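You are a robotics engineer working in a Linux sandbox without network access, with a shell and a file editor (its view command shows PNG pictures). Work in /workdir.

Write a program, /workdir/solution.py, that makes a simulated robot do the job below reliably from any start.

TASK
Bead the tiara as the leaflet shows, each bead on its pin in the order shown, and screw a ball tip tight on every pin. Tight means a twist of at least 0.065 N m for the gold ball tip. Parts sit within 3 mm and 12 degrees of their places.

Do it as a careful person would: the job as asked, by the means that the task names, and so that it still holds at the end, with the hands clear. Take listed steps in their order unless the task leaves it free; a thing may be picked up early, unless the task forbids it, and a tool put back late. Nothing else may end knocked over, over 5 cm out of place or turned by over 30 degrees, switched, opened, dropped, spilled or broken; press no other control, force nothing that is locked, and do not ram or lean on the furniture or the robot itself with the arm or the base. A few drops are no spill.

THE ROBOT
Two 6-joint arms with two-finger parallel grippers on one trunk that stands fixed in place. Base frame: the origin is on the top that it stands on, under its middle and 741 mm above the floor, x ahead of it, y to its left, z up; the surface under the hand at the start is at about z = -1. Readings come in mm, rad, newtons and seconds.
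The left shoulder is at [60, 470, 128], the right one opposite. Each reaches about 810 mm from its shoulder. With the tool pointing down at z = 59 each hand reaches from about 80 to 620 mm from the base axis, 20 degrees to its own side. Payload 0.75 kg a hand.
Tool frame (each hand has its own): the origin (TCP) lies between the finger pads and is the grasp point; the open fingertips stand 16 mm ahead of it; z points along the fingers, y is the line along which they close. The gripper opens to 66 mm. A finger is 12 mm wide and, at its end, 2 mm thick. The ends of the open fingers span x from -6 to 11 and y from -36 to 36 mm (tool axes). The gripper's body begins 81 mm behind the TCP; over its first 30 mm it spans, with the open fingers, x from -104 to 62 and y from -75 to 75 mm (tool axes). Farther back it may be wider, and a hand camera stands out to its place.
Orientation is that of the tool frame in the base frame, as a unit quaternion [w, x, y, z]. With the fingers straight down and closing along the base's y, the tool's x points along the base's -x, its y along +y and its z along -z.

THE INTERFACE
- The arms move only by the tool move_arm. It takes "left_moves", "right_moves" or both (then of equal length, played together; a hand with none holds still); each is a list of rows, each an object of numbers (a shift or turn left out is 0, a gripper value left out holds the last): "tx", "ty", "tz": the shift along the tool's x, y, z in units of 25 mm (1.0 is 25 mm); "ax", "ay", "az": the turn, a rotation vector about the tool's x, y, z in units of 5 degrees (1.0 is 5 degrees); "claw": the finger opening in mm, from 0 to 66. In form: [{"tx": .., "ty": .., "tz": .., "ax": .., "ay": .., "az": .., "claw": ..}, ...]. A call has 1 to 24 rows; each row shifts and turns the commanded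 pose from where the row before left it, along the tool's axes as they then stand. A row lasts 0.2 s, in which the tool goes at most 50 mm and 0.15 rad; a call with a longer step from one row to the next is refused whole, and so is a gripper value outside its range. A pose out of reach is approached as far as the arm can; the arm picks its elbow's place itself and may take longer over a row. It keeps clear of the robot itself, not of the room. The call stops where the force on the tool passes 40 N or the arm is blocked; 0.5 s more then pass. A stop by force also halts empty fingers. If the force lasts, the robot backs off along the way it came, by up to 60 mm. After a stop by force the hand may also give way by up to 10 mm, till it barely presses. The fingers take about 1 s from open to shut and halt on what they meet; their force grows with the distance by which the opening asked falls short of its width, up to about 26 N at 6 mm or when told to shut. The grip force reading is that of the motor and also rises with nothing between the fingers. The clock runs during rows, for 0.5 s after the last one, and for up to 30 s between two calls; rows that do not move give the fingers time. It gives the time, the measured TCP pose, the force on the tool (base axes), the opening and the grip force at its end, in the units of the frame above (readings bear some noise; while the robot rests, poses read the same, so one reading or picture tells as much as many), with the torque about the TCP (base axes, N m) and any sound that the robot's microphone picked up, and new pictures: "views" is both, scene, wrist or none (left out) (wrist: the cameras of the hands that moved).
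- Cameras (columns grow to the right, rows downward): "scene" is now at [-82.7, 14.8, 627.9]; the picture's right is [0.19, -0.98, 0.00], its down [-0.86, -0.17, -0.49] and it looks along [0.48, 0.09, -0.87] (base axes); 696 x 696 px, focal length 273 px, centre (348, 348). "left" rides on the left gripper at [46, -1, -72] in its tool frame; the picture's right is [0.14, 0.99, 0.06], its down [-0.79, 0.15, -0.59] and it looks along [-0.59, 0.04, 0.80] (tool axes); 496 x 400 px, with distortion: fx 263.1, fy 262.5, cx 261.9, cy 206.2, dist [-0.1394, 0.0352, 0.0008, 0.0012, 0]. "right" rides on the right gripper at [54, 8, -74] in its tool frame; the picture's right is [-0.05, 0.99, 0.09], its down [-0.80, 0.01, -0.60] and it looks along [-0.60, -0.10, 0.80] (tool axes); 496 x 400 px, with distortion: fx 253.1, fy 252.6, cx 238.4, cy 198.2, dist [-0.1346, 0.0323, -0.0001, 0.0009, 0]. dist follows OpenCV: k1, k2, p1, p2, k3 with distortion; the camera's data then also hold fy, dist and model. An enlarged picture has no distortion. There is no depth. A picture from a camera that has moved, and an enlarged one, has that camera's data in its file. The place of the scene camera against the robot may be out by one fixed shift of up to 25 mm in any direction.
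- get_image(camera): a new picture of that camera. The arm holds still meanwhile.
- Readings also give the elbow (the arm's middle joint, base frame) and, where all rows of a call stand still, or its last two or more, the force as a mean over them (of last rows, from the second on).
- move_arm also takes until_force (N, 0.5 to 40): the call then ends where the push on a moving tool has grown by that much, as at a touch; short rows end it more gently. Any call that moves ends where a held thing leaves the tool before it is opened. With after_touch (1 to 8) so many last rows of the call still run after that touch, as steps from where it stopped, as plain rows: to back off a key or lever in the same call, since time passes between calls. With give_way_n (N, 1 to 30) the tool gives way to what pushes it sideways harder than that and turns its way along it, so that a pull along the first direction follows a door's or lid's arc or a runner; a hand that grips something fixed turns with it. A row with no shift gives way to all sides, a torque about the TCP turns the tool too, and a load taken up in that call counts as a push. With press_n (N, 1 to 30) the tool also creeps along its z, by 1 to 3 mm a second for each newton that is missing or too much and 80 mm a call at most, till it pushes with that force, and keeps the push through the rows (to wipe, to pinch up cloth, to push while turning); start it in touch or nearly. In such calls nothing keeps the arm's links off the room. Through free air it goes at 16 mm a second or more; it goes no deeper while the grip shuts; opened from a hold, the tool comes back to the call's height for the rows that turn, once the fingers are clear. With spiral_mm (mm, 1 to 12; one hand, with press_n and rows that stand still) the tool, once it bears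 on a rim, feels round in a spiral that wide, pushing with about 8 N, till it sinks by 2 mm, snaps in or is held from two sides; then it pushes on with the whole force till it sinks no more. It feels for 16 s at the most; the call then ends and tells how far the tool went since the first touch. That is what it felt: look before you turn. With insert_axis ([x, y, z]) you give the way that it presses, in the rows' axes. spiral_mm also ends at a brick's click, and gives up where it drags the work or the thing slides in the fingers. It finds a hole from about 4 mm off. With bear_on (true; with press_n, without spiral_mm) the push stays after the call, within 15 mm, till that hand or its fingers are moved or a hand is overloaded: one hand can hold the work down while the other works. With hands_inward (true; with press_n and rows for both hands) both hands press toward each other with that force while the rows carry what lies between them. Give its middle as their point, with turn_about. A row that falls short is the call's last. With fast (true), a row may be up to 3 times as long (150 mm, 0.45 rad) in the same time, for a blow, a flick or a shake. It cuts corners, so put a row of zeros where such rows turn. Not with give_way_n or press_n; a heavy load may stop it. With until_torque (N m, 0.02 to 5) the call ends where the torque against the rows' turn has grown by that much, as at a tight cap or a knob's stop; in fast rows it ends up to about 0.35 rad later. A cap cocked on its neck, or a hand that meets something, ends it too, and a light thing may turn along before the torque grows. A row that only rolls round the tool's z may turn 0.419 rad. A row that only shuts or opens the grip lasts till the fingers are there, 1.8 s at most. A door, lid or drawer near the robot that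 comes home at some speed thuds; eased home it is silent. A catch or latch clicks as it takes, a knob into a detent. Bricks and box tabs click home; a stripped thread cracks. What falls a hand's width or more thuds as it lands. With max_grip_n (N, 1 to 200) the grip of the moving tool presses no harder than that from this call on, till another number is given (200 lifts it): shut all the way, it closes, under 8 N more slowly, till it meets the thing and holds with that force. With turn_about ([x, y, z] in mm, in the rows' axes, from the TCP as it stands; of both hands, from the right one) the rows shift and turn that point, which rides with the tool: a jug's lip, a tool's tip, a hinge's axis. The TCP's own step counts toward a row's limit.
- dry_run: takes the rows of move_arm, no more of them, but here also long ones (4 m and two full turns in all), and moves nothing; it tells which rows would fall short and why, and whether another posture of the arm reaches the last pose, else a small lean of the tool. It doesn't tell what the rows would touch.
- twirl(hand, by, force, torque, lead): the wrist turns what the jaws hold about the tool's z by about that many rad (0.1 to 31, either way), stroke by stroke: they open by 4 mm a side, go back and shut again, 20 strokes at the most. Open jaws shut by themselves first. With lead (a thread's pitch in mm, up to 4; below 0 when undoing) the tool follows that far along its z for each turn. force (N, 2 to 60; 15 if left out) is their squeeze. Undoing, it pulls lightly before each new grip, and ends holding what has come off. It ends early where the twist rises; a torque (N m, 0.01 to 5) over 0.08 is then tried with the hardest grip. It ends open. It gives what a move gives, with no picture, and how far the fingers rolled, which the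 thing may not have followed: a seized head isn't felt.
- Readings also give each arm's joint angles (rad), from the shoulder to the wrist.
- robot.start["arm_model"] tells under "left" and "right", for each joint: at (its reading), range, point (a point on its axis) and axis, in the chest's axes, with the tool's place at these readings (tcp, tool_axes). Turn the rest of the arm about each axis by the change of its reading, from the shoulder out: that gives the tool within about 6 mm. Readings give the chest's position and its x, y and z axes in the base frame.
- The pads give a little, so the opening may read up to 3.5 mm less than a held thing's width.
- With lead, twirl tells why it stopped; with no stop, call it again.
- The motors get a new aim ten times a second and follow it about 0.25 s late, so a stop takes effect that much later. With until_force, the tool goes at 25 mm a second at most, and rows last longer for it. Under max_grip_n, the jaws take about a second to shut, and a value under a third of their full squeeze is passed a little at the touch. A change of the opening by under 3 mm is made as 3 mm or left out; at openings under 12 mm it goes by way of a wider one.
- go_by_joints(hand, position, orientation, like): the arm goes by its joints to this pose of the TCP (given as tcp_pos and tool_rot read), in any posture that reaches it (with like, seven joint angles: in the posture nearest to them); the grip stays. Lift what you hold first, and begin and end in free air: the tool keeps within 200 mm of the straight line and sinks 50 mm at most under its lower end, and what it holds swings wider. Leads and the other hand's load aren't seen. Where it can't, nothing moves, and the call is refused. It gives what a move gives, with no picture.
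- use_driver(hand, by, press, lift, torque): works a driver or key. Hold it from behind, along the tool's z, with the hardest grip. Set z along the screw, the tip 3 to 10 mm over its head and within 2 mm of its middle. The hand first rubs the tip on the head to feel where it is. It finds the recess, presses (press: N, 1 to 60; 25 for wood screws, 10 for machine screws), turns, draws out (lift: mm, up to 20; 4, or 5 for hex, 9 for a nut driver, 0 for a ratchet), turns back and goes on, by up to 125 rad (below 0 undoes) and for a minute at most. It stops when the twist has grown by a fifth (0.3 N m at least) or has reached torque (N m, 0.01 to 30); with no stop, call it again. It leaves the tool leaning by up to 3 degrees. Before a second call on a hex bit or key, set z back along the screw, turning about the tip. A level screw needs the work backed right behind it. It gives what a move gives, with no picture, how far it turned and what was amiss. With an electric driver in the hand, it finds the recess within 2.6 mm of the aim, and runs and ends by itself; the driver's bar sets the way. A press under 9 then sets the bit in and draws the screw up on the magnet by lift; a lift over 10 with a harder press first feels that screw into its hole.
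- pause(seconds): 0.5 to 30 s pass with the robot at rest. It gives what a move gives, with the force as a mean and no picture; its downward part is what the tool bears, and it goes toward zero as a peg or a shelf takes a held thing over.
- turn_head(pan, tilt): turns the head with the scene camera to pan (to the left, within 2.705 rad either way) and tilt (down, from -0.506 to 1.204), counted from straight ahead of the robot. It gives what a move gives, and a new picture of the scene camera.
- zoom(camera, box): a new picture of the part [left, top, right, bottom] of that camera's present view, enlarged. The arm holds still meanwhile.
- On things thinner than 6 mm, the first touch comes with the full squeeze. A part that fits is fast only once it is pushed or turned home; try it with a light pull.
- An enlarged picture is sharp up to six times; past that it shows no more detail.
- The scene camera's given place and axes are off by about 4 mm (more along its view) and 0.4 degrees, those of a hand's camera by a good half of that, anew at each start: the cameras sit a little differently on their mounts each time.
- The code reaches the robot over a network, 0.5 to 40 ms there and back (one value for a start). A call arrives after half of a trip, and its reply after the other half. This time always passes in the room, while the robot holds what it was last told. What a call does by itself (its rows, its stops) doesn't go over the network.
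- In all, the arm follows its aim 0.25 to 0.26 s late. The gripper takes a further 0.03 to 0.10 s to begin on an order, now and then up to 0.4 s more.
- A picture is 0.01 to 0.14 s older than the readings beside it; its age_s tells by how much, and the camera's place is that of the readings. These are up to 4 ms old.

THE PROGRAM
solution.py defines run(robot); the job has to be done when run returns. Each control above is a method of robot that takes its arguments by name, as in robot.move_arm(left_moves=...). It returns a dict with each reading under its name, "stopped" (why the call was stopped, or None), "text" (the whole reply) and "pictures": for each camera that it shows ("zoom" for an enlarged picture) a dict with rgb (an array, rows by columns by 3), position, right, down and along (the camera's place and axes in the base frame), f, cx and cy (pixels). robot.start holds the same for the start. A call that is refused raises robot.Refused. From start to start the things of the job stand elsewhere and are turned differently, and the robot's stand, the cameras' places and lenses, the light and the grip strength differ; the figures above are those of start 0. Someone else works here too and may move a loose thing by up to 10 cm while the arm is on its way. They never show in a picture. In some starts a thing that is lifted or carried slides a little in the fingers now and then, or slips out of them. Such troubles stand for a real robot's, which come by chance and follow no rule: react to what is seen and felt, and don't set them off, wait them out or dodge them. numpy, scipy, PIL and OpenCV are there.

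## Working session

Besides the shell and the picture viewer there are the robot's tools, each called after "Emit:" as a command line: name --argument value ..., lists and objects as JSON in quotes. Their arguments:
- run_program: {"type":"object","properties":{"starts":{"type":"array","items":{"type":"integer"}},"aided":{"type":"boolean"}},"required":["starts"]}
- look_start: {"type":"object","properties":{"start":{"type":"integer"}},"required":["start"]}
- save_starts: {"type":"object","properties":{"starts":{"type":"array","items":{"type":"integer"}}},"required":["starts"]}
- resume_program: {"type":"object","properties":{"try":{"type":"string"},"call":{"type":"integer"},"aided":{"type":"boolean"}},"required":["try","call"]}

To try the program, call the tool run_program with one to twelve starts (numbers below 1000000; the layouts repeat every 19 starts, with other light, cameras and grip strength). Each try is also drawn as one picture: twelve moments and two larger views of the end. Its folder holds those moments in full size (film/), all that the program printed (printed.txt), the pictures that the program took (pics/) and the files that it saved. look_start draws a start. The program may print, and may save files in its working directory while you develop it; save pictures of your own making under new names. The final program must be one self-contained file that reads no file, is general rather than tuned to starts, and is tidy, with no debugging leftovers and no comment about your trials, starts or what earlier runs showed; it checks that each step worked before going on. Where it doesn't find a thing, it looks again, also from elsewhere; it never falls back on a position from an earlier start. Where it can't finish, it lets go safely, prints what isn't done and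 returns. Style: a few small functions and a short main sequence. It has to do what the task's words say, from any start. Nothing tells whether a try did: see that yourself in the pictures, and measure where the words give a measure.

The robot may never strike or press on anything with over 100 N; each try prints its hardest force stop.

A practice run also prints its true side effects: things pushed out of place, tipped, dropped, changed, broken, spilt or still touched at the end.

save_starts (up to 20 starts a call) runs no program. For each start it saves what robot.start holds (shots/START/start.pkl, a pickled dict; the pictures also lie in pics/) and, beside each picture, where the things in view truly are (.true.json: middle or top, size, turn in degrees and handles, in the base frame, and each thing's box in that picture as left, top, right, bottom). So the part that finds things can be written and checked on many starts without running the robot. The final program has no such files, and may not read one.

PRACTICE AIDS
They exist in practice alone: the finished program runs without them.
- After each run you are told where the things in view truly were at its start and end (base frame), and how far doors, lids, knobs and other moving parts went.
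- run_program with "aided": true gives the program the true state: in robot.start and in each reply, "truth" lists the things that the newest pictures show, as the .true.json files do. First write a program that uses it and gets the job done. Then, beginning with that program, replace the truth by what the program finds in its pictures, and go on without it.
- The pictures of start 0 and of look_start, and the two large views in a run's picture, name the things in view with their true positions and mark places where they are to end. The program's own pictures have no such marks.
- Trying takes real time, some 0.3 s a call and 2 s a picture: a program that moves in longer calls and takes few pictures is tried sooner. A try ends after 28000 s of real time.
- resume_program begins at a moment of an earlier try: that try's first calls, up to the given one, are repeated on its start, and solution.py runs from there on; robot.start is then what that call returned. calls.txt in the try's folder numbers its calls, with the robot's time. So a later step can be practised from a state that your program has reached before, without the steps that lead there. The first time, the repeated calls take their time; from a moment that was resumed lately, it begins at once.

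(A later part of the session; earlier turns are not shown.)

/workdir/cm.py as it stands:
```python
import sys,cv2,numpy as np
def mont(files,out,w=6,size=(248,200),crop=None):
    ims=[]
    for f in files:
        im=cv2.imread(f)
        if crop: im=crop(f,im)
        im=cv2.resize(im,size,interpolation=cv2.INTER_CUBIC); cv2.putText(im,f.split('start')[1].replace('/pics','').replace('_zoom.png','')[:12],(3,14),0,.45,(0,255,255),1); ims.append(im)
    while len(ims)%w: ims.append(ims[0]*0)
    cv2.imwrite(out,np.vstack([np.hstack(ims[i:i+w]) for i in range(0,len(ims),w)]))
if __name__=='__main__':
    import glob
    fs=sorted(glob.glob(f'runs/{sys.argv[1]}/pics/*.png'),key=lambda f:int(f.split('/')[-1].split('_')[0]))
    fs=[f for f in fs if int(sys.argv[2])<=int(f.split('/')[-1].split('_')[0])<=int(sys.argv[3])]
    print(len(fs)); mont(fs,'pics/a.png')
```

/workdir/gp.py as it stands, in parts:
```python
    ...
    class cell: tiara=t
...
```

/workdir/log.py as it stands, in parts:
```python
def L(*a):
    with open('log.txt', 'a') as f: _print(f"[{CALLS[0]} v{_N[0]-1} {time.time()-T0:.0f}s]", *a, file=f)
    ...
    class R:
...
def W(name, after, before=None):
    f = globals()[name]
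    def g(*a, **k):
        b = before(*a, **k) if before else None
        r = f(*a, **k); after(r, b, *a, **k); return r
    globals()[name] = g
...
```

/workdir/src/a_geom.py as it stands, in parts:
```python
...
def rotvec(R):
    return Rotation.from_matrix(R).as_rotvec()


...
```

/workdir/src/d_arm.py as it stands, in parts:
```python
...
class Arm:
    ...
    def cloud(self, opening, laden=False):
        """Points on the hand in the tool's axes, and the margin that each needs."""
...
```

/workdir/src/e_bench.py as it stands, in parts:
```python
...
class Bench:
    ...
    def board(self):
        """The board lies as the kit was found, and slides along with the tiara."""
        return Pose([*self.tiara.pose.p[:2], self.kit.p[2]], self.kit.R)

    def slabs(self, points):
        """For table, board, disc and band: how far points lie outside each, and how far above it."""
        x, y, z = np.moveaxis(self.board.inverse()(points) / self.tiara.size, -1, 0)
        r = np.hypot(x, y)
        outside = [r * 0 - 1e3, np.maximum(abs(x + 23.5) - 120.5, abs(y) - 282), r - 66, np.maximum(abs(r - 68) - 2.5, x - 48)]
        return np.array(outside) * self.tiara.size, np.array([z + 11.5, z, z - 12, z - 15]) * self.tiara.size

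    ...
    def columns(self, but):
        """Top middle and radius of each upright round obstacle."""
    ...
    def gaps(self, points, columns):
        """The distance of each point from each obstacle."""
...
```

```bash
cd /workdir && cat src/f_cell.py; cat sim.py; cat dbg.py log.py; cat b.sh ed.py
```

```text
# ---------------------------------------------------------------- finding things and getting the arms true

PLAIN, FAINT = 0.2, 0.1  # strengths with which a part may stand out in a picture


class Cell:
    """The robot at its bench."""

    def __init__(self, robot):
        self.robot, self.bench, self.arms = robot, Bench(), [Arm(robot, side) for side in ("left", "right")]
        self.tiara, self.lens, self.head, self.grey, self.kinds = self.bench.tiara, None, None, np.zeros(2), {}

    def travel(self, arm, goal, opening=None):
        """Take an arm through free air to the given joint angles."""
        for _ in range(2):
            path = self.bench.route(arm, goal)
            if path is None:
                raise Setback(f"there is no free way for the {arm.side} arm")
            arm.follow(path, opening=opening)
            if abs(arm.q - goal).max() < 0.06:
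                return
        raise Setback(f"the {arm.side} arm falls short of its goal")

    def park(self, arms):
        for arm in arms:
            if abs(arm.q - arm.park).max() > 0.06:
                self.travel(arm, arm.park)

    def can_go(self, arm, pose):
        goal = arm.chain.inverse(pose)
        return goal is not None and self.bench.route(arm, goal) is not None

    def go(self, arm, pose, opening=None):
        """Take a tool to a pose in free air, with the other arm out of the way."""
        goal = arm.chain.inverse(pose)
        if goal is None:
            raise Setback(f"a pose is out of the {arm.side} arm's reach")
        self.park(other for other in self.arms if other is not arm)
        self.travel(arm, goal, opening)

    def gets_to(self, arm, pose, opening=None):
        """Go to a pose that can be done without; tells whether that worked."""
        try:
            self.go(arm, pose, opening)
        except Setback:
            return False
        return True

    def overlook(self, point, radius):
        return enlarge(self.robot, "scene", self.lens, self.head, np.array(point, float), radius)

    def find_kit(self):
        """Find tiara and leaflet from the head; gives the view that shows them."""
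        for pan in (0.0, 0.4, -0.4):
            self.lens = self.robot.turn_head(pan=pan, tilt=1.1)["pictures"]["scene"]
            self.head = camera_of(self.lens)
            view, tiara = self.overlook([400, 300 * pan, 60], 380), self.tiara
            starts = [view.align(tiara, Pose([290, 300 * pan, z]), 180) for z in (-40, 5, 50)]
            pose, share = best(view.fit(tiara, view.align(tiara, start.moved(0, UP * yaw), 12), [4, 4, 3, 2, 2], [20, 20, 20, 0.005, 0.005, 0.05])
                               for start in starts for yaw in (-0.2, -0.1, 0, 0.1, 0.2))
            if share > 0.55:
                self.grey = tiara.grey(view, pose)
                self.bench.home = self.bench.kit = tiara.pose = Pose(view.at_height(view.project(pose.p), 5), pose.R)
                self.find_leaflet(view)
                return view
        raise Setback("the tiara is not seen")

    def find_leaflet(self, view):
        """Find the leaflet so as to keep clear of it; if it is not seen, all the space behind the board is avoided."""
        leaflet, near = self.bench.leaflet, self.tiara.pose * Pose([150, -10, -9])
        starts = [view.align(leaflet, near.moved(UP * z, UP * yaw), 90) for z in (-15, 15) for yaw in (-0.12, -0.04, 0.04, 0.12)]
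        pose, share = best(view.fit(leaflet, start, [12, 8, 6, 4, 3, 2], [30, 30, 15, 0.005, 0.01, 0.1]) for start in starts)
        leaflet.pose = Pose(view.at_height(view.project(pose.p), near.p[2]), pose.R) if share > 0.55 else near * Pose([-40, 0, 0])

    def true_eye(self, arm):
        """Find where a hand's camera sits from the sight of its open fingers, unless they have been seen well already."""
        if arm.eye_share < 0.8:
            view, fingers = enlarge(self.robot, arm.side, arm.lens, arm.eye, np.array([3.0, 0, 0]), 45), Fingers(arm.opening)
            starts = [view.align(fingers, Pose(arm.eye.axis * depth), 8, arm.eye.R.T[:2]) for depth in range(-12, 13, 3)]
            pose, share = best(view.fit(fingers, start, [8, 8, 6, 4, 3, 2], [5, 5, 5, 0.001, 0.001, 0.001]) for start in starts)
            if share > arm.eye_share:
                arm.eye, arm.eye_share = pose.inverse() * arm.eye, share

    def sight_tiara(self, arm, doubt):
        """The tiara's pose per unit of size in the axes of a hand's camera, or None; doubt is in mm."""
        tiara = self.tiara
        view = arm.look(tiara.pose([-15, 0, 20]), 100 + doubt)
        starts = [view.align(tiara, tiara.pose.moved(UP * z * doubt), 10 + 1.5 * doubt) for z in (-0.5, 0, 0.5)]
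        pose, share = best(view.fit(tiara, view.align(tiara, start.moved(0, UP * yaw * (doubt + 20)), 6), [6, 6, 4, 4, 3, 2, 2], [15] * 3 + [0.06] * 3)
                           for start in starts for yaw in (-0.002, 0, 0.002))
        if share > 0.55:
            arm.grey, seen = tiara.grey(view, pose), view.camera.inverse() * pose
            return Pose(seen.p / tiara.size, seen.R)

    def solve(self, sightings, near):
        """Find the tiara's pose and size and each joint's offset, so that all sightings agree."""
        def unpack(x):
            return Pose(x[:3], turn(UP * x[3])), x[4], dict(zip(self.arms, x[5:].reshape(2, 6)))

        def misses(x):
            pose, size, offsets = unpack(x)
            told = [arm.nominal.pose(q + offsets[arm]) * arm.eye * Pose(seen.p * size, seen.R) for arm, q, seen in sightings]
            return np.r_[(x - prior) / doubt, np.ravel([np.r_[(t([-30, 0, 20]) - pose([-30, 0, 20])) / 0.6, rotvec(t.R @ pose.R.T) / 0.006] for t in told])]

        prior = np.r_[near.p, rotvec(near.R)[2], 1, np.zeros(12)]
        doubt = np.r_[25, 25, 10, 0.015, 0.05, np.radians([0.8, 0.8, 0.8, 3, 2, 5] * 2)]
        rough = least_squares(misses, prior, x_scale=doubt, loss="soft_l1", f_scale=2, max_nfev=30)
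        self.tiara.pose, self.tiara.size, offsets = unpack(least_squares(misses, rough.x, x_scale=doubt, loss="cauchy", f_scale=3, max_nfev=15).x)
        self.bench.home = self.bench.kit = self.tiara.pose
        for arm in self.arms:
            arm.chain = Chain(self.robot.start, arm.side, offsets[arm])

    def viewpoints(self, arm):
        """Poses from which a hand sees the tiara, each as unlike the earlier ones as can be."""
        poses = []
        for gap, lean, tilt, yaw in product((190, 140), (0, -0.35, 0.35), (0, -15, 15, -30, 30), range(0, 360, 30)):
            R = pointing_down(yaw, tilt) @ turn([lean, 0, 0])
            poses.append(Pose(self.tiara.pose([-15, 0, 20]) - R @ [-25, 0, gap], R))
        poses = [(pose, arm.chain.inverse(pose.moved(pose.axis * -10), SPARE)) for pose in poses if self.bench.room(arm, pose) > 25]
        poses = [(pose, q * [3, 3, 3, 1, 1, 0.5]) for pose, q in poses if q is not None and abs(q[5]) < 2.6]
        apart = np.full(len(poses), np.inf)
        for _ in range(min(len(poses), 14)):
            pose, q = poses[apart.argmax()]
            apart = np.minimum(apart, [length(other - q) for _, other in poses])
            yield pose

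    def calibrate(self):
        """Look at the tiara from many sides with both hands, to learn where the hands truly are."""
        sightings, near = [], self.tiara.pose
        for arm in self.arms:
            count = 0
            self.true_eye(arm)
            for pose in self.viewpoints(arm):
                if count < 8 and self.gets_to(arm, pose):
                    self.true_eye(arm)
                    seen = self.sight_tiara(arm, 40 / (1 + 2 * count))
                    if seen:
                        sightings, count = sightings + [(arm, arm.q, seen)], count + 1
                        self.solve(sightings, near)
            if count < 4:
                raise Setback(f"the {arm.side} hand does not see the tiara well enough")

    def get_ready(self):
        """Find the kit, true up hands and head on the tiara, and find the loose parts."""
        for arm in self.arms:
            arm.follow([arm.park], opening=66)
        view = self.find_kit()
        self.calibrate()
        self.true_head(view)
        self.kinds = {name: Kind(name, self.tiara.size) for name in KINDS}
        self.survey()

    def true_head(self, view):
        """Shift the head's camera till it sees the tiara where the hands do."""
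        tiara = self.tiara
        starts = [view.align(tiara, tiara.pose.moved(view.camera.axis * depth), 40) for depth in (-25, 0, 25)]
        pose, _ = best(view.fit(tiara, start, [4, 4, 3, 2, 2], [20, 20, 20, 0.003, 0.003, 0.01]) for start in starts)
        view.camera = self.head = self.head.moved(tiara.pose.p - pose.p)
        self.find_leaflet(view)

    def parts_in(self, view, point, grey, kinds, expected=False, least=PLAIN):
        """Strength, pixel and likely place of each loose part that a view shows."""
        view.hide([self.bench.leaflet.pose(self.bench.leaflet.solid), *self.tiara.worn()])
        for kind in kinds:
            for strength, pixel in kind.spots(view, point, grey, expected, least):
                above = view.at_height(pixel, self.tiara.pose.p[2] + kind.radius)
                place = view.at_height(pixel, self.bench.floor(above)[2] + kind.radius)
                if self.bench.is_open(place):
                    yield strength, pixel, Part(kind, place)

    def check_tiara(self):
        """See from the head whether the tiara has been moved, and follow it if so."""
        tiara, view = self.tiara, self.overlook(self.tiara.pose.p, 200)
        starts = [tiara.pose] + [view.align(tiara, tiara.pose.moved(0, UP * yaw), 120) for yaw in (-0.3, -0.15, 0, 0.15, 0.3)]
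        pose, share = best(view.fit(tiara, view.align(tiara, start, 8), [4, 4, 3, 2, 2], [20, 20, 0.1, 0.002, 0.002, 0.1]) for start in starts)
        if share < 0.42:
            raise Setback("the tiara is not seen standing on its board")
        if share > 0.55 and length(pose.p - tiara.pose.p) > 5:
            self.bench.kit = tiara.pose = pose

    def scan(self, kinds, least):
        """The parts of some kinds that the head sees, the plainest first."""
        self.park(self.arms)
        self.check_tiara()
        found = []
        for point in product((55, 345), (-280, 10, 300), [0]):
            found += self.parts_in(self.overlook(point, 165), np.array(point), self.grey, kinds, least=least)
        return [part for _, _, part in sorted(found, key=first, reverse=True)]

    def survey(self):
        """Find the loose parts afresh."""
        parts, self.bench.loose = self.scan(self.kinds.values(), PLAIN), []
        for part in parts:
            self.bench.admit(part)
from data import *
import dev, io, contextlib
G=dev.__dict__
def kname(n): return {'gold ball tip':'ball tip'}.get(n, ' '.join(n.split()[-2:]))
def world(n):
    T,V,tr,shift,sh=setup(n)
    if not any('band' in t['name'] for t in tr):
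        d=[np.array(t['centre'])-T.pose(np.array(p)*T.size) for t in tr for k,p in (('yellow',[-41,-236,6.5]),('green',[-101,236,8])) if k in t['name']]
        if d:
            d=np.mean(d,0)*[1,1,0]; T.pose=T.pose.moved(d); V['mid'].camera=V['mid'].camera.moved(d)
        else: print('no fix for',n)
    r=FakeRobot(f'/workdir/shots/{n}/start.pkl'); c=Cell(r)
    c.tiara.pose,c.tiara.size=T.pose,T.size; c.bench.kit=c.bench.home=T.pose; c.kinds={k:Kind(k,T.size) for k in KINDS}
    c.find_leaflet(V['mid']); parts=[]
    for t in tr:
        k=kname(t['name'])
        if k in KINDS:
            p=Part(c.kinds[k],t['centre']); R=np.array(t['axes']).T if 'axes' in t else None
            tilt=np.radians(t.get('tilt',0) or 0); az=t['yaw']
            ax=R[:,2] if R is not None else level(az-90)*np.sin(tilt)+UP*np.cos(tilt)
            if p.kind.is_bead and ax[2]<0: ax=-ax
            if ax[2]<.99: p.pose.R=standing(ax)
            dz=p.pose.p[2]-p.kind.depth(ax)-T.pose.p[2]; p.pose.p[2]=T.pose.p[2]+min((0,-11.5*T.size,12*T.size),key=lambda z:abs(z-dz))+p.kind.depth(ax); parts.append(p)
    c.bench.loose=parts
    for a in c.arms: a.q=a.aim=a.park
    return c
def mixed(seed):
    rng=np.random.default_rng(seed); c=world(seed%19); T=c.tiara; f='pics/kitparts.pkl'
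    if not os.path.exists(f):
        pts=[]
        for n in range(19):
            w=world(n); pts+=[(p.kind.name,w.tiara.pose.inverse()(p.pose.p)/w.tiara.size,p.pose.axis[2]) for p in w.bench.loose if p.kind.name[0] not in 'gy']
        pickle.dump(pts,open(f,'wb'))
    pts=pickle.load(open(f,'rb')); done=[p for p in c.bench.loose if p.kind.name[0] in 'gy']
    for p in [p for p in c.bench.loose if p not in done]:
        while True:
            xy=T.pose(pts[rng.integers(len(pts))][1]*T.size*[1,rng.choice([1,-1]),1]+rng.normal(0,4,3)); az=rng.choice([q[2] for q in pts if q[0]==p.kind.name]); ax=level(rng.uniform(0,360))*np.sqrt(max(1-az**2,0))+UP*az
            xy=c.bench.floor(xy)+UP*p.kind.depth(ax); o=c.bench.slabs(xy)[0]
            if c.bench.is_open(xy) and xy[0]>20 and not 0<o[1]<p.kind.reach and o[2]>16 and all(length((xy-q.pose.p)[:2])>30 for q in done) and c.bench.gaps(xy[None],c.bench.MOUNTS)[4,0]>p.kind.reach and length(c.bench.MOUNTS[1::2,:2]-xy[:2]).min()>140 and length(xy[:2])>70: break
        p.pose=Pose(xy,standing(ax) if az<.99 else np.eye(3)); done.append(p)
    return c
LOG=[]
def f_follow(s,path,speed=200,opening=None,touching=False):
    s.q=s.aim=path[-1]
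    if opening is not None: s.opening=opening
def f_grip(s,o): s.opening=o if o else CUR[0].radius*2-1
def f_roll(s,by,**k): s.q=s.q+np.eye(6)[5]*by*s.chain.sense; return by,False
CUR=[None]
Arm.follow=f_follow; Arm.grip=f_grip; Arm.roll=f_roll; Arm.look=lambda *a:None
def f_watch(c,a,p): p.sightings.append(0); p.shares.append(.9); p.lead=p.likeness=1; CUR[0]=p.kind; return True
Part.poll=lambda s,k:(None,np.array([1.0*(k is s.kind)])); G["watch"]=f_watch; G['follow_held']=lambda *a:1; G['follow_bead']=G['follow_thread']=G['follow_tiara']=lambda *a:1; G['sight_top']=lambda c,a,pin:c.tiara.seat(pin,len(pin.stack)-1)
G["SURVEY"]=Cell.survey; Cell.survey=lambda s:None
def f_start(c,a,pin,m): return True
G['start_thread']=f_start
def f_tighten(c,pin):
    k,seat=pin.stack[-1],c.tiara.seat(pin,len(pin.stack)-1); a=min(c.arms,key=lambda a:length(a.tool.p-seat)); LOG.append(f"arc{np.degrees(G['strokes'](c,a,pin,seat,k)[0][2]):.0f}")
G['tighten']=f_tighten
_take=G['take']
def f_take(c,a,p,pose,o):
    (cl,m)=a.cloud(o); gap=(c.bench.gaps(pose(cl),c.bench.columns(p))-m).min(1); gap=np.sort(gap)[:2]; gap=gap[0] if gap[0]<0 else gap[1]
    r=_take(c,a,p,pose,o); LOG.append(f"{a.side[0].upper()}{'X' if a.held.crosswise else ''}{tilt_of(a.held.pose.axis):.0f}({gap:.0f}{'n' if o<2*p.kind.radius+8 else ''})"); return r
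G['take']=f_take
_sd=G['set_down']
def f_sd(c,a):
    h=a.held; hp=h.pose; _rise=a.rise; ax=[]
    def rise(x): ax.append((a.tool*hp).axis); _rise(x)
    a.rise=rise; _sd(c,a); p=c.bench.loose[-1]; del a.rise; lean=np.degrees(angle(ax[0],UP)); LOG.append(f"down[{p.pose.p[0]:.0f},{p.pose.p[1]:.0f},{p.pose.p[2]-c.tiara.pose.p[2]:.0f};{lean:.0f}]")
    if lean>25: p.pose.R=standing(ax[0])
G['set_down']=f_sd
_sf=Bench.route
def f_route(s,arm,goal):
    p=_sf(s,arm,goal)
    if p is None or sys._getframe(1).f_code.co_name=='can_go': return p
    sf=s.shortfall(arm,[arm.q]+p)
    if sf>0 or len(p)>3: LOG.append(f'<sf{sf:.0f},{len(p)}>')
    return p
Bench.route=f_route
if __name__=='__main__':
  for n in map(int,sys.argv[1:]):
    c=world(n) if n<19 else mixed(n); t0=time.time(); print('== layout',n,c.tiara.pose.p,round(c.tiara.size,2),len(c.bench.loose),len(c.bench.clearings(c.arms,None)))
    out=[]
    for name,k in STEPS:
        pin=next(p for p in c.tiara.pins if p.name==name); LOG.clear(); t1=time.time()
        try:
            G['mount'](c,G['fetch'](c,c.kinds[k],pin),pin); G['finish'](c,pin)
        except Setback as e:
            LOG.append('!!!!! '+str(e))
            for a in c.arms: a.held=None; a.q=a.park
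        out.append(f"{k[:4]}:{' '.join(LOG)}"+(f" {time.time()-t1:.0f}s" if time.time()-t1>8 else ''))
    print(' | '.join(out)); print('time',round(time.time()-t0),flush=True)


# ---- development only
import pickle, time, os, sys
TRUTH = [None]; CALLS = [0]
np.set_printoptions(precision=2, suppress=True, linewidth=170)
_N = [0]
def _save(view, tag, **k):
    n = f"v{_N[0]:03d}_{tag}"; _N[0] += 1; view.name = n
    pic = dict(view.pic); cv2.imwrite(n + ".png", pic.pop("rgb")[:, :, ::-1])
    pic.update(k, cam=(view.camera.p, view.camera.R), hidden=np.packbits(view.hidden > 0)); pickle.dump(pic, open(n + ".pkl", "wb"))
_vi = View.__init__
def _vinit(self, picture, camera): _vi(self, picture, camera); self.pic = picture
View.__init__ = _vinit
_look = Arm.look
def _lk(self, point, radius):
    v = _look(self, point, radius)
    _save(v, self.side[0] + '_' + sys._getframe(1).f_code.co_name, q=self.q, side=self.side, opening=self.opening, tool=(self.tool.p, self.tool.R), eye=(self.eye.p, self.eye.R), point=point, grey=self.grey,
          held=self.held and (self.held.kind.name, self.held.pose.p, self.held.pose.R), truth=TRUTH[0], caller=sys._getframe(1).f_code.co_name, tiara=(CELL.tiara.pose.p, CELL.tiara.pose.R, CELL.tiara.size, [[k.name for k in p.stack] for p in CELL.tiara.pins]))
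    return v
Arm.look = _lk
_ci = Cell.__init__
def _cinit(self, robot):
    global CELL
    CELL = self; _ci(self, robot)
Cell.__init__ = _cinit
_ov = Cell.overlook
def _over(self, point, radius):
    v = _ov(self, point, radius); _save(v, "s", point=point); return v
Cell.overlook = _over
def state(c):
    return dict(tiara=(c.tiara.pose.p.tolist(), rotvec(c.tiara.pose.R).tolist(), float(c.tiara.size)), leaflet=(c.bench.leaflet.pose.p.tolist(), rotvec(c.bench.leaflet.pose.R).tolist()),
                arms=[((a.nominal.at - a.chain.at).tolist(), a.eye.p.tolist(), rotvec(a.eye.R).tolist(), a.grey.tolist()) for a in c.arms])
def restore(c, s):
    P = lambda p, r: Pose(p, turn(r))
    c.tiara.pose, c.tiara.size, c.bench.leaflet.pose = P(*s["tiara"][:2]), s["tiara"][2], P(*s["leaflet"])
    c.bench.kit = c.bench.home = c.tiara.pose
    for a, (o, p, r, g) in zip(c.arms, s["arms"]): a.chain, a.eye, a.grey = Chain(c.robot.start, a.side, np.array(o)), P(p, r), np.array(g)
def resumed(robot, startfile, statefile):
    now = robot.start; s = pickle.load(open(startfile, 'rb')); s.update({k: v for k, v in now.items() if k != 'pictures'}); robot.start = s
    c = Cell(robot); restore(c, pickle.load(open(statefile, 'rb'))); c.kinds = {name: Kind(name, c.tiara.size) for name in KINDS}
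    return c
def show(arm,tag):
    r=arm.reply; s=arm.side; print(tag,'tool',arm.tool.p,'roll',round(arm.q[5],2),'open',arm.opening,'grip',r[s+'_grip_force'],'F',r[s+'_contact_force'],'T',r[s+'_torque'],'t',r['time'])
def extra(r): return ' | '.join(l for l in r['text'].split('\n') if not l.startswith(('left_','right_','chest','head','time')))


def L(*a):
    with open('log.txt', 'a') as f: _print(f"[{CALLS[0]} v{_N[0]-1} {time.time()-T0:.0f}s]", *a, file=f)
_print = print
def print(*a, **k):
    _print(f"[{CALLS[0]}]", *a, **k); L('!!', *a); SETBACKS.append(a)
    if SETBACKS.count(a) > 2: raise SystemExit('same setback thrice')
SETBACKS = []
T0 = time.time()
def hook_robot(robot):
    def wrap(name):
        f = getattr(robot, name)
        def g(**k):
            CALLS[0] += 1; r = f(**k)
            if name == 'zoom': TRUTH[0] = r.get('truth')
            if name == 'move_arm':
                e = extra(r)
                if r['stopped'] and 'torque grew' not in r['stopped'] or any(w in e for w in ('reach', 'short', 'sound', 'thud', 'click', 'crack')): L('   reply:', e[:260])
            return r
        return g
    class R:
        start, Refused = robot.start, robot.Refused
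    for n in ('zoom', 'move_arm', 'turn_head', 'pause'): setattr(R, n, staticmethod(wrap(n)))
    return R
def true_of(name, p):
    ts = [t for t in TRUTH[0] or [] if t['name'].endswith(name) and length(np.subtract(t['centre'], p)) < 30]
    t = min(ts, key=lambda t: length(np.subtract(t['centre'], p)), default=None)
    return t and f"true{np.subtract(t['centre'], p).round(1)} tilt {t.get('tilt')} yaw {t['yaw']}"
def azel(a): return f"lean {np.degrees(angle(a, UP)):.0f} az {np.degrees(np.arctan2(a[1], a[0])):.0f}"
def W(name, after, before=None):
    f = globals()[name]
    def g(*a, **k):
        b = before(*a, **k) if before else None
        r = f(*a, **k); after(r, b, *a, **k); return r
    globals()[name] = g
_learn = Part.learn
def _ln(self, view, pixel):
    r = _learn(self, view, pixel)
    if r:
        L('  learn', self.kind.name[:4], f"{FIT[0]:.2f}", self.pose.p.round(1), azel(self.pose.axis), f"lead {self.lead:.2f}", true_of(self.kind.name, self.pose.p))
    else: L('  NO FIT', f"{FIT[0]:.2f}")
    return r
Part.learn = _ln
W('watch', lambda r, b, cell, arm, part: r or L('  NOT SEEN', part.kind.name, part.pose.p, true_of(part.kind.name, part.pose.p)))
W('plan', lambda r, b, cell, part, pin: L(' plan', r[0].side, f"tilt {tilt_of(r[1].R[2]):.0f} phi {tilt_of(Held(part, r[1]).pose.axis):.0f} open {r[2]:.0f}", 'direct' if r[3] else 'stage', 'CROSS' * bool(Held(part, r[1]).crosswise)))
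W('take', lambda r, b, cell, arm, *a: L(' take', r, r and (arm.held.pose.p.round(1), arm.opening, arm.reply[arm.side + '_grip_force'])))
W('follow_held', lambda r, b, arm, view: L(f"  held {FIT[0]:.2f}", arm.held.pose.p.round(1), 'moved', (arm.held.pose.p - b).round(1), azel(arm.tool.R @ arm.held.pose.axis), true_of(arm.held.kind.name, arm.tool(arm.held.pose.p))), lambda arm, view: arm.held.pose.p)
W('follow_tiara', lambda r, b, cell, view: L(f"  tiara {FIT[0]:.2f} moved", (cell.tiara.pose.p - b.p).round(1), f"{np.degrees(rotvec(cell.tiara.pose.R @ b.R.T)[2]):.1f}", true_of('band', cell.tiara.pose(np.array([-15, 0, 46]) * cell.tiara.size))), lambda cell, view: cell.tiara.pose)
W('set_down', lambda r, b, cell, arm: L(' set down', cell.bench.loose[-1].pose.p.round(1), azel(arm.tool.R @ b.pose.axis)), lambda cell, arm: arm.held)
W('enter', lambda r, b, cell, arm, pin, nudge, depth: L('  enter', nudge, 'misses', *[m.round(1) for m in MISS[-3:]], 'F', arm.reply[arm.side + '_contact_force']))
W('slide_home', lambda r, b, cell, arm, pin, m: L('  slide', r, *[m.round(1) for m in MISS[-2:]], 'F', arm.reply[arm.side + '_contact_force']))
W('start_thread', lambda r, b, cell, arm, pin, m: L('  start', r, 'off', (b(arm.held.pose.p) - cell.tiara.seat(pin, len(pin.stack), arm.held.kind)).round(1) @ np.eye(3)), lambda cell, arm, pin, m: arm.tool)
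W('sight_top', lambda r, b, cell, arm, pin: L('  top', None if r is None else ((r - cell.tiara.seat(pin, len(pin.stack) - 1)).round(1), 'in tool', arm.tool.inverse()(r).round(1)), f"{FIT[0]:.2f}", true_of(pin.stack[-1].name, cell.tiara.seat(pin, len(pin.stack) - 1))))
W('follow_bead', lambda r, b, cell, arm, pin, view: L(f"  bead {FIT[0]:.2f} moved", (cell.tiara.end(pin) - b).round(1)), lambda cell, arm, pin, view: cell.tiara.end(pin))
W('follow_thread', lambda r, b, cell, pin, view: L(f"  thread {r} th {LASTFIT[0]:.2f} moved", (cell.tiara.end(pin) - b).round(1), true_of('band', cell.tiara.pose(np.array([-15, 0, 46]) * cell.tiara.size))), lambda cell, pin, view: cell.tiara.end(pin))
W('sight_gap', lambda r, b, cell, arm, pin: L(f'  gap {r[0]:.1f},{r[1]:.1f}', arm.tool.p.round(1), 'F', arm.reply[arm.side + '_contact_force'], true_of('band', cell.tiara.pose(np.array([-15, 0, 46]) * cell.tiara.size))))
W('tighten', lambda r, b, cell, pin: (lambda arm: (arm.look(cell.tiara.end(pin), 60), L('  tight', true_of('tip', cell.tiara.end(pin)))))(min(cell.arms, key=lambda arm: length(arm.tool.p - cell.tiara.end(pin)))))
W('descend', lambda r, b, cell, arm, pose: L('  down', MISS[-1].round(1), 'F', arm.reply[arm.side + '_contact_force']))
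LASTFIT = [0]; _vf = View.fit
def _vfit(*a):
    r = _vf(*a); LASTFIT[0] = r[1]; return r
View.fit = _vfit
W('do_step', lambda *a: None, lambda cell, pin, kind: (L('STEP', kind.name, pin.name), pickle.dump(dict(state(cell), stacks=[[k.name for k in p.stack] for p in cell.tiara.pins], head=(cell.head.p, cell.head.R), lens=cell.lens, grey=cell.grey, kit=(cell.bench.kit.p, cell.bench.kit.R),
  loose=[(p.kind.name, p.pose.p) for p in cell.bench.loose], aims=[a.aim for a in cell.arms], step=(pin.name, kind.name)), open(f'step{CALLS[0]}.pkl', 'wb'))))
MISS, FIT = [], [0]
_best = best
def best(fits):
    r = _best(fits); FIT[0] = r[1]; return r
_glide = Arm.glide
def _gl(self, goal, *a, **k):
    _glide(self, goal, *a, **k); MISS.append(self.tool.p - goal.p)
Arm.glide = _gl
_roll = Arm.roll
def _rl(self, by, **k):
    p = self.tool.p; r = _roll(self, by, **k)
    if by > 0: L(f"  stroke {np.degrees(r[0]):.0f}/{np.degrees(by):.0f}", 'STOP' * r[1], 'drift', (self.tool.p - p).round(1), 'w', self.opening, 'F', self.reply[self.side + '_contact_force'], 'T', self.reply[self.side + '_torque'][2])
    return r
Arm.roll = _rl
_survey = Cell.survey
def _sur(self):
    _survey(self); pickle.dump(state(self), open('state.pkl', 'wb')); L('survey', [(p.kind.name[:4], *p.pose.p.round().astype(int).tolist()) for p in self.bench.loose])
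Cell.survey = _sur
_cal = Cell.calibrate
def _cl(self):
    _cal(self); L('calibrated', self.tiara.pose.p, round(self.tiara.size, 3), *[np.degrees(a.nominal.at - a.chain.at).round(1) for a in self.arms])
Cell.calibrate = _cl
_run = run
def run(robot):
    pickle.dump(robot.start, open('start.pkl', 'wb')); _run(hook_robot(robot)); L('END')
#!/bin/bash
cd /workdir; cat src/*.py "$@" > solution.py; python3 -c "exec(compile(open('solution.py').read(),'solution.py','exec'))" && wc -l solution.py
def sub(f,a,b):
    f='/workdir/'+f; s=open(f).read(); assert s.count(a)==1,(f,a,s.count(a)); open(f,'w').write(s.replace(a,b))
def between(f,a,b,new):
    f='/workdir/'+f; s=open(f).read(); i=s.index(a); j=s.index(b,i) if b else len(s); open(f,'w').write(s[:i]+new+s[j:])
```

```bash
cd /workdir && python3 - <<'E'
from cm import mont
fs=[f'runs/069_start76020/pics/{n:03d}_zoom.png' for n in (5,6,173,192,210,229,248,267,285,303)]
mont(fs,'pics/a.png',w=5,size=(320,260))
E
```

```text
(no output)
```

View /workdir/pics/a.png

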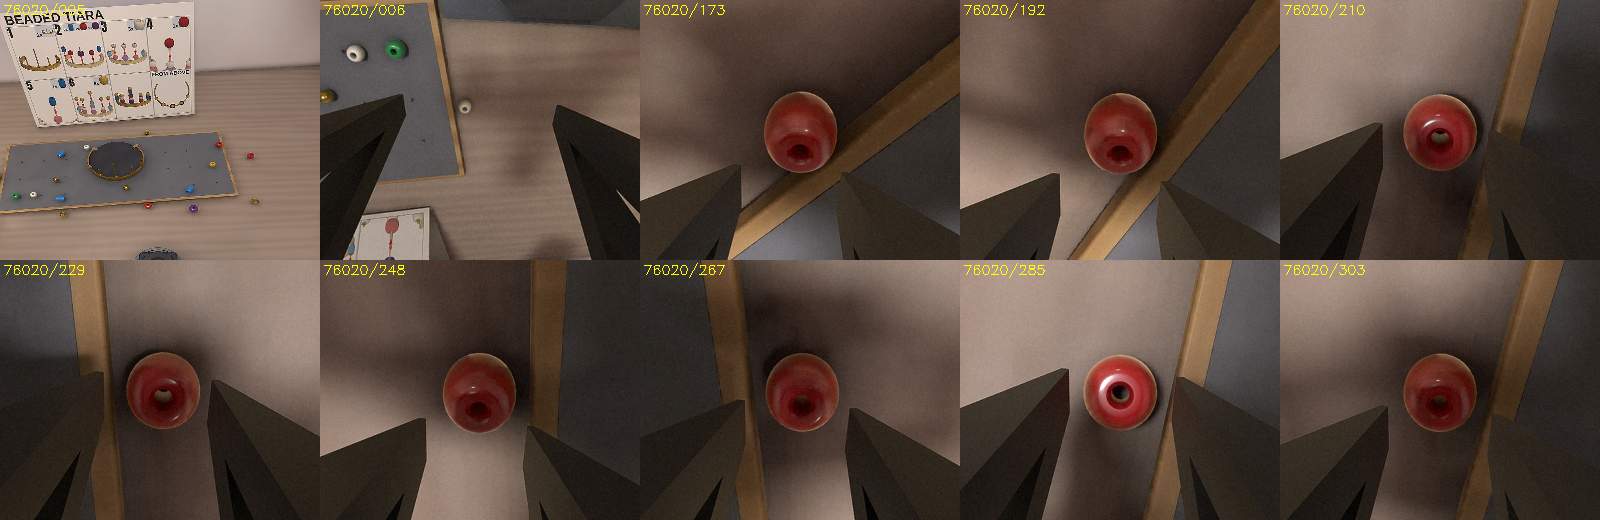

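```bash
cd /workdir && cat > extra.py <<'E'


def _pl(r, b, cell, part, pin):
    arm, pose, o, _ = r; cl, m = arm.cloud(o)
    L('  GAPS', (cell.bench.gaps(pose(cl), cell.bench.columns(part)) - m).min(1)[:7].round(1), 'part outside', cell.bench.slabs(part.pose.p)[0].round(1), cell.bench.slabs(part.pose.p)[1].round(1), 'board', cell.bench.board.p.round(1), np.degrees(rotvec(cell.bench.board.R)).round(1), 'y', pose.R[:, 1].round(2))
W('plan', _pl)
E
./b.sh dbg.py log.py extra.py; sed -n '/^class Tiara/,/^class Thread/p' src/c_things.py; sed -n '/^class Part/,$p' src/c_things.py; cat src/b_view.py
```

```text
1669 solution.py
class Tiara:
    """The band with its pins, held round a disc in the middle of the board."""

    def __init__(self):
        self.size, self.pose = 1.0, Pose([290, 15, 5])
        self.pins = [Pin(*pin) for pin in (("left outer", 68.1, 42.2), ("left inner", 33.9, 52.6), ("centre", 0, 91.5),
                                           ("right inner", -33.9, 52.6), ("right outer", -68.1, 42.2))]

    def end(self, pin):
        return self.pose(np.r_[pin.foot[:2], pin.top] * self.size)

    def seat(self, pin, place, kind=None):
        """Where the middle of the part at a place up a pin belongs."""
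        kind = kind or pin.stack[place]
        gap = 0 if kind.is_bead else THREAD_RUN - pin.sunk
        return self.pose(pin.foot * self.size) + UP * (sum(below.height for below in pin.stack[:place]) + gap + kind.height / 2)

    def pull(self, pin, seen):
        """Bring a pin under a point; the band turns round its disc more easily than it slides."""
        before, after = self.end(pin) - self.pose.p, seen - self.pose.p
        self.pose = self.pose.moved(0, UP * np.cross(before, after)[2] / (before[:2] @ after[:2]))
        self.pose = self.pose.moved((seen - self.end(pin)) * [1, 1, 0])

    def worn(self):
        """Solids a little larger than the parts on the pins."""
        return [kind.solid * 1.1 + self.seat(pin, i) for pin in self.pins for i, kind in enumerate(pin.stack)]

    def grey(self, view, pose):
        """The hue of the board round the band."""
        pixels = view.project(pose(lathe([(85, 0), (95, 0)]) * self.size))
        return hue(view.sample(view.log, pixels[view.shows(pixels) & (view.sample(view.hidden, pixels) == 0)]))

    def outline(self, view, pose):
        eye, solids = pose.inverse()(view.camera.p) / self.size, []
        for pin in self.pins:
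            rise = pin.top - pin.foot[2]
            solids += [lathe([(4.7, 0), (4.7, -3.8)], 20) + pin.foot, lathe([(1.55, 0), (1.55, rise - 2), (0.7, rise)], 12) + pin.foot]
        for start in range(-120, 120, 8):
            wall = [(70.2, 0)] if eye @ -level(start + 4) > 70 else []
            solids.append(np.array([-r * level(a) + UP * z for a in (start, start + 8) for r, z in [(65.8, 14.6), (70.2, 14.6)] + wall]))
        return view.outline([pose(solid * self.size) for solid in solids], GOLD, [(pose * self.pose.inverse())(solid) for solid in self.worn()])


class Thread:
class Part:
    """A loose part, the close views of it, how well its shape fits each of them, and by how much its pose leads any other."""

    def __init__(self, kind, point):
        self.kind, self.pose, self.sightings, self.shares, self.lead = kind, Pose(point), [], [], 0.0

    def learn(self, view, pixels):
        """Improve the pose by a close view in which the part shows at about one of the pixels; tells whether its shape is there."""
        kind, rests, at = self.kind, self.kind.rests(), self.pose.p
        starts = [view.at_height(pixel, at[2]) for pixel in pixels]
        found = [best(kind.fit(view, Pose(start, standing(axis)), [25] * 3, 0.05) for axis in rests) for start in starts]
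        pose, share = max(found, key=lambda fit: fit[1] - length(view.at_height(view.project(fit[0].p), at[2]) - at) / 150, default=(None, 0))
        if share < 0.3:
            return False
        self.shares.append(share)
        self.intersect(self.sightings + [(view, pose)])
        fits, votes = self.poll(kind)
        rest = votes.argmax()
        alike = abs(rests @ rests[rest]) if kind.is_bead else rests @ rests[rest]
        self.lead = votes[rest] - votes[alike < 0.8].max()
        self.intersect([(view, kind.fit(view, pose, [2] * 3, 0.2)[0] if rest else Pose(pose.p)) for view, pose, _ in fits[rest]])
        return True

    def poll(self, kind):
        """Fit a kind to all views, lying each way that it can; gives the fits and the votes for each way."""
        starts = [(view, view.at_height(view.project(pose.p), self.pose.p[2])) for view, pose in self.sightings]
        fits = [[(view, *kind.fit(view, Pose(start, standing(axis)), [3] * 3, 0.05)) for view, start in starts] for axis in kind.rests()]
        votes = np.array([sum(share + 0.3 * kind.marks_show(view, pose) for view, pose, share in each) for each in fits])
        votes[0] += 0.04 * len(starts)
        return fits, votes

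    def intersect(self, sightings):
        """Take the pose that agrees best with those seen in some views; later and clearer views count more."""
        rays = [unit(pose.p - view.camera.p) for view, pose in sightings]
        weights = [(np.eye(3) - 0.99 * np.outer(ray, ray)) * 2 ** i * self.shares[i] ** 3 for i, ray in enumerate(rays)]
        middle = np.linalg.solve(sum(weights), sum(weight @ pose.p for weight, (_, pose) in zip(weights, sightings)))
        self.pose, self.sightings = Pose(middle, standing(unit(sum(pose.axis for _, pose in sightings)))), sightings


class Pin:
    """A pin of the tiara, the kinds that are on it from the band up, and how far its ball tip is screwed down."""

    def __init__(self, name, bearing, top):
        self.name, self.foot, self.top = name, -68 * level(-bearing) + UP * 18.5, top
        self.stack, self.sunk = [], 0.0


class Tiara:
    """The band with its pins, held round a disc in the middle of the board."""

    def __init__(self):
        self.size, self.pose = 1.0, Pose([290, 15, 5])
        self.pins = [Pin(*pin) for pin in (("left outer", 68.1, 42.2), ("left inner", 33.9, 52.6), ("centre", 0, 91.5),
                                           ("right inner", -33.9, 52.6), ("right outer", -68.1, 42.2))]

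    def end(self, pin):
        return self.pose(np.r_[pin.foot[:2], pin.top] * self.size)

    def seat(self, pin, place, kind=None):
        """Where the middle of the part at a place up a pin belongs."""
        kind = kind or pin.stack[place]
        gap = 0 if kind.is_bead else THREAD_RUN - pin.sunk
        return self.pose(pin.foot * self.size) + UP * (sum(below.height for below in pin.stack[:place]) + gap + kind.height / 2)

    def pull(self, pin, seen):
        """Bring a pin under a point; the band turns round its disc more easily than it slides."""
        before, after = self.end(pin) - self.pose.p, seen - self.pose.p
        self.pose = self.pose.moved(0, UP * np.cross(before, after)[2] / (before[:2] @ after[:2]))
        self.pose = self.pose.moved((seen - self.end(pin)) * [1, 1, 0])

    def worn(self):
        """Solids a little larger than the parts on the pins."""
        return [kind.solid * 1.1 + self.seat(pin, i) for pin in self.pins for i, kind in enumerate(pin.stack)]

    def grey(self, view, pose):
        """The hue of the board round the band."""
        pixels = view.project(pose(lathe([(85, 0), (95, 0)]) * self.size))
        return hue(view.sample(view.log, pixels[view.shows(pixels) & (view.sample(view.hidden, pixels) == 0)]))

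    def outline(self, view, pose):
        eye, solids = pose.inverse()(view.camera.p) / self.size, []
        for pin in self.pins:
            rise = pin.top - pin.foot[2]
            solids += [lathe([(4.7, 0), (4.7, -3.8)], 20) + pin.foot, lathe([(1.55, 0), (1.55, rise - 2), (0.7, rise)], 12) + pin.foot]
        for start in range(-120, 120, 8):
            wall = [(70.2, 0)] if eye @ -level(start + 4) > 70 else []
            solids.append(np.array([-r * level(a) + UP * z for a in (start, start + 8) for r, z in [(65.8, 14.6), (70.2, 14.6)] + wall]))
        return view.outline([pose(solid * self.size) for solid in solids], GOLD, [(pose * self.pose.inverse())(solid) for solid in self.worn()])


class Thread:
    """The bright threaded stretch of a pin; its pose is that of the pin's end."""

    def __init__(self, size):
        self.solid = lathe([(1.65, -5.4), (1.65, -2.1), (0.8, -0.4)], 20) * size

    def outline(self, view, pose):
        return view.outline([pose(self.solid)], (0.7, 0.4, -0.6, 0.0))


class Leaflet:
    """The leaning card behind the board; its pose is that of the middle of its foot."""

    half_width, height, lean = 210, 260, 0.577

    def __init__(self):
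        self.pose, corners = Pose([500, 0, 0]), block((0, 0), (-self.half_width, self.half_width), (0, self.height), spacing=30)
        self.solid = corners + np.outer(corners[:, 2], [self.lean, 0, 0])

    def outline(self, view, pose):
        return view.outline([pose(self.solid)], (0.0, 0.1, 0.4, 0.3))


class Fingers:
    """The two fingers at an opening, in the tool's axes."""

    END = np.array([[8.2, 0, 15], [8.2, 1.7, 15], [-1.6, 0, 15], [-1.6, 1.7, 15]])
    ROOT = np.array([[15.4, 3, -20], [15.4, 16.5, -20], [-13.5, 3.1, -20], [-13.5, 16.5, -20]])

    def __init__(self, opening):
        self.opening = opening

    def both(self, points):
        return [(points + [0, self.opening / 2, 0]) * [1, side, 1] for side in (1, -1)]

    def cut(self, z):
        return self.END + (self.ROOT - self.END) * (15 - z) / 35

    def solids(self):
        return self.both(np.vstack([self.END, self.cut(-55)])) + self.both(block((-24, 32), (5, 45), (-36, -55)))

    def outline(self, view, pose):
        line = view.outline([pose(solid) for solid in self.both(np.vstack([self.END, self.ROOT]))], (-0.33, -0.33, -0.33, 0.1))
        near_end = pose.inverse()(line[0])[:, 2] > -12
        return [column[near_end] for column in line]


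# ---------------------------------------------------------------- pictures

def contrast(jump, tint):
    """How well a jump in log colour suits an edge; tint weighs red, green, blue and any change."""
    tint = np.asarray(tint, np.float32)
    return (jump * tint[..., :3]).sum(-1) + tint[..., 3] * length(jump)


def hue(colours):
    """Red and blue against green, of a list of log colours."""
    return np.median(colours[:, ::2] - colours[:, 1:2], axis=0)


def camera_of(picture):
    return Pose(picture["position"], turn(rotvec(np.array([picture[k] for k in ("right", "down", "along")]).T)))


def enlarge(robot, name, lens, camera, point, radius):
    """A view of what lies within a radius of a point, from a camera with the given lens and pose."""
    x, y, depth = camera.inverse()(point)
    at, (k1, k2) = np.array([x, y]) / depth, lens.get("dist", (0, 0))[:2]
    size, spread = np.array(lens["rgb"].shape[1::-1]), min(at @ at, 2.0)
    half = size / 2 / np.clip(size[1] / 2 * depth / (lens["f"] * radius), 1.02, 6)
    middle = np.clip(at * (1 + k1 * spread + k2 * spread ** 2) * lens["f"] + [lens["cx"], lens["cy"]], half, size - half)
    return View(robot.zoom(camera=name, box=np.r_[middle - half, middle + half].tolist())["pictures"]["zoom"], camera)


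class View:
    """A picture without distortion, and the pose of its camera."""

    def __init__(self, picture, camera):
        self.camera, self.f, self.centre = camera, picture["f"], np.array([picture["cx"], picture["cy"]]) - 0.5
        self.log = cv2.GaussianBlur(np.log(picture["rgb"].astype(np.float32) + 15), (0, 0), 0.8)
        self.hidden = np.zeros(self.log.shape[:2], np.uint8)

    def project(self, points):
        c = (points - self.camera.p) @ self.camera.R
        return c[..., :2] / np.maximum(c[..., 2:], 1.0) * self.f + self.centre

    def at_height(self, pixel, z):
        ray = self.camera.R @ np.r_[(pixel - self.centre) / self.f, 1.0]
        return self.camera.p + ray * (z - self.camera.p[2]) / min(ray[2], -1e-3)

    def px_per_mm(self, point):
        return self.f / max((point - self.camera.p) @ self.camera.axis, 1.0)

    def sample(self, image, pixels):
        flat = pixels.astype(np.float32).reshape(len(pixels), -1, 2)
        out = cv2.remap(image, flat[..., 0], flat[..., 1], cv2.INTER_LINEAR, borderMode=cv2.BORDER_REPLICATE)
        return out.reshape(pixels.shape[:-1] + image.shape[2:])

    def shows(self, pixels, margin=2):
        return ((pixels > margin) & (pixels < np.array(self.hidden.shape[::-1]) - 1 - margin)).all(-1)

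    def cover(self, mask, solid):
        pixels = self.project(solid[(solid - self.camera.p) @ self.camera.axis > 10])
        if len(pixels) > 2:
            cv2.fillConvexPoly(mask, cv2.convexHull(np.round(np.clip(pixels, -30000, 30000) * 8).astype(np.int32)), 255, shift=3)

    def hide(self, solids):
        """Mark convex solids as blocking the sight."""
        mask = np.zeros_like(self.hidden)
        for solid in solids:
            self.cover(mask, solid)
        self.hidden |= cv2.dilate(mask, np.ones((5, 5), np.uint8))

    def outline(self, solids, tint, covers=()):
        """Points on the free silhouette of convex solids, each with its outward normal in the picture and its tint."""
        mask, points, normals = self.hidden.copy(), [], []
        for solid in [*solids, *covers]:
            self.cover(mask, solid)
        for solid in solids:
            pixels = self.project(solid)
            ring = cv2.convexHull(pixels.astype(np.float32), returnPoints=False)[:, 0]
            ring = np.r_[ring, ring[0]]
            sides = np.diff(pixels[ring], axis=0)
            run = np.r_[0, np.cumsum(length(sides))]
            count = int(np.clip(run[-1] / 4, 12, 160))
            at = (np.arange(count) + 0.5) * run[-1] / count
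            points.append(np.array([np.interp(at, run, solid[ring, k]) for k in range(3)]).T)
            normals.append(unit(sides[np.searchsorted(run, at) - 1][:, ::-1] * [1, -1]))
        points, normals = np.vstack(points), np.vstack(normals)
        pixels = self.project(points)
        free = self.shows(pixels) & (self.sample(mask, pixels + 2.5 * normals) == 0)
        return points[free], normals[free], np.tile(tint, (free.sum(), 1))

    def edges(self, pixels, normals, tints, reach):
        """For each outline point the offset of the best edge along its normal, and that edge's strength."""
        steps = np.arange(-np.ceil(reach) - 2, np.ceil(reach) + 2.5, 0.5)
        colours = self.sample(self.log, pixels[:, None] + normals[:, None] * steps[:, None])
        strength, steps = np.maximum(contrast(colours[:, :-4] - colours[:, 4:], tints[:, None]), 0), steps[2:-2]
        peak = (strength[:, 1:-1] >= strength[:, :-2]) & (strength[:, 1:-1] >= strength[:, 2:])
        liking = np.sqrt(strength[:, 1:-1]) * peak * np.exp(-0.5 * (steps[1:-1] / reach) ** 2)
        top, each = liking.argmax(1) + 1, np.arange(len(pixels))
        a, b, c = (strength[each, top + k] for k in (-1, 0, 1))
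        return steps[top] + 0.25 * np.clip((a - c) / (a - 2 * b + c - 1e-6), -1, 1), b * (liking.max(1) > 0)

    def fit(self, thing, pose, reaches, doubt):
        """Move a thing's pose till its outline lies on edges; also tells the share of it that does.

        reaches are search widths in px; doubt is how far the pose may be out along and about its own axes.
        """
        axes = np.kron(np.eye(2), pose.R)
        total, stiffness, share = np.zeros(6), axes / np.square(doubt) @ axes.T, 0.0
        for reach in reaches:
            points, normals, tints = thing.outline(self, pose)
            if len(points) < 10:
                return pose, 0.0
            miss, strength = self.edges(self.project(points), normals, tints, reach)
            c = self.camera.inverse()(points)
            slope = np.c_[normals, -(normals * c[:, :2]).sum(1) / c[:, 2]] * (self.f / c[:, 2:]) @ self.camera.R.T
            J, step = np.c_[slope, np.cross(points - pose.p, slope)], np.zeros(6)
            trust = strength ** 2 / (strength ** 2 + 0.05 ** 2)
            for width in (reach, reach / 2, reach / 3):
                weight = trust / (1 + ((miss - J @ step) / width) ** 2) ** 2 / (2 + reach) ** 2
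                step = np.linalg.solve(J.T @ (J * weight[:, None]) + stiffness, J.T @ (weight * miss) - stiffness @ total)
            pose, total = pose.moved(step[:3], step[3:]), total + step
            share = np.mean(trust * np.exp(-0.5 * ((miss - J @ step) / (0.45 * reach)) ** 2))
        return pose, share

    def align(self, thing, pose, reach, plane=np.eye(3)[:2]):
        """Shift a thing's pose in a plane, by up to reach mm, to where its outline matches best."""
        points, normals, tints = thing.outline(self, pose)
        if len(points) < 10:
            return pose
        scale, thin = self.px_per_mm(pose.p), slice(None, None, len(points) // 200 + 1)
        stride = max(1.0, reach * scale / 35)
        smooth, span = cv2.GaussianBlur(self.log, (0, 0), 0.6 * stride), np.arange(-reach, reach, stride / scale)
        shifts = np.array(list(product(span, span))) @ plane
        at, across = self.project(points[thin, None] + shifts), normals[thin, None] * stride
        jump = self.sample(smooth, at - across) - self.sample(smooth, at + across)
        return pose.moved(shifts[(np.tanh(contrast(jump, tints[thin, None]) / 0.25) * self.shows(at)).sum(0).argmax()])
```

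Emit:
run_program --starts '[76020]' --aided true

```text
start 76020: the program crashed; ended at 308 s after 160 calls; force stops 0; side effects: tiara board is still touched; picture: runs/070_start76020/film.png
truly, at the start (base frame, mm): large purple bead middle [165.0, -76.0, 0.0], turned 35.0 degrees; white bead middle [201.0, 278.0, 8.0], turned 62.0 degrees; red bead middle [339.0, -224.0, -1.0], turned 33.0 degrees; long blue bead middle [336.0, 237.0, 8.0], turned 61.0 degrees; red bead middle [174.0, 24.0, -1.0], turned 167.0 degrees; white bead middle [361.0, 179.0, 8.0], turned 135.0 degrees; red bead middle [373.0, -147.0, 9.0], turned 104.0 degrees; white bead middle [264.0, 381.0, -3.0], turned -177.0 degrees; long blue bead middle [191.0, 216.0, 8.0], turned -5.0 degrees; long blue bead middle [220.0, -70.0, 8.0], turned -90.0 degrees; gold ball tip middle [247.0, 236.0, 9.0], turned -25.0 degrees; gold ball tip middle [190.0, -215.0, -3.0], turned -40.0 degrees; gold ball tip middle [148.0, 207.0, -2.0], turned 13.0 degrees; gold ball tip middle [426.0, 33.0, -2.0], turned 114.0 degrees; gold ball tip middle [224.0, 73.0, 9.0], turned -95.0 degrees; yellow bead middle [302.0, -126.0, 8.0], turned -84.0 degrees
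truly, at the end (base frame, mm): white bead middle [201.0, 278.0, 8.0], turned 62.0 degrees; red bead middle [339.0, -224.0, -1.0], turned 33.0 degrees; long blue bead middle [285.0, 159.0, 29.0], turned -5.0 degrees; red bead middle [173.0, 23.0, -1.0], turned 166.0 degrees; white bead middle [361.0, 178.0, 8.0], turned 135.0 degrees; red bead middle [373.0, -147.0, 9.0], turned 104.0 degrees; white bead middle [264.0, 381.0, -3.0], turned -177.0 degrees; long blue bead middle [188.0, 216.0, 8.0], turned 180.0 degrees; gold ball tip middle [247.0, 236.0, 9.0], turned -25.0 degrees; gold ball tip middle [190.0, -215.0, -3.0], turned -40.0 degrees; gold ball tip middle [148.0, 207.0, -2.0], turned 13.0 degrees; gold ball tip middle [426.0, 33.0, -2.0], turned 114.0 degrees; gold ball tip middle [224.0, 73.0, 9.0], turned -95.0 degrees; tiara band middle [300.0, 100.0, 45.0], turned -83.0 degrees; tiara bead board middle [292.0, 100.0, 2.0], turned -84.0 degrees; yellow bead middle [302.0, -126.0, 8.0], turned -84.0 degrees
[126] red bead for the left inner pin: the left hand does not get down
[143] red bead for the left inner pin: the left hand does not get down
[160] red bead for the left inner pin: the left hand does not get down
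same setback thrice
```

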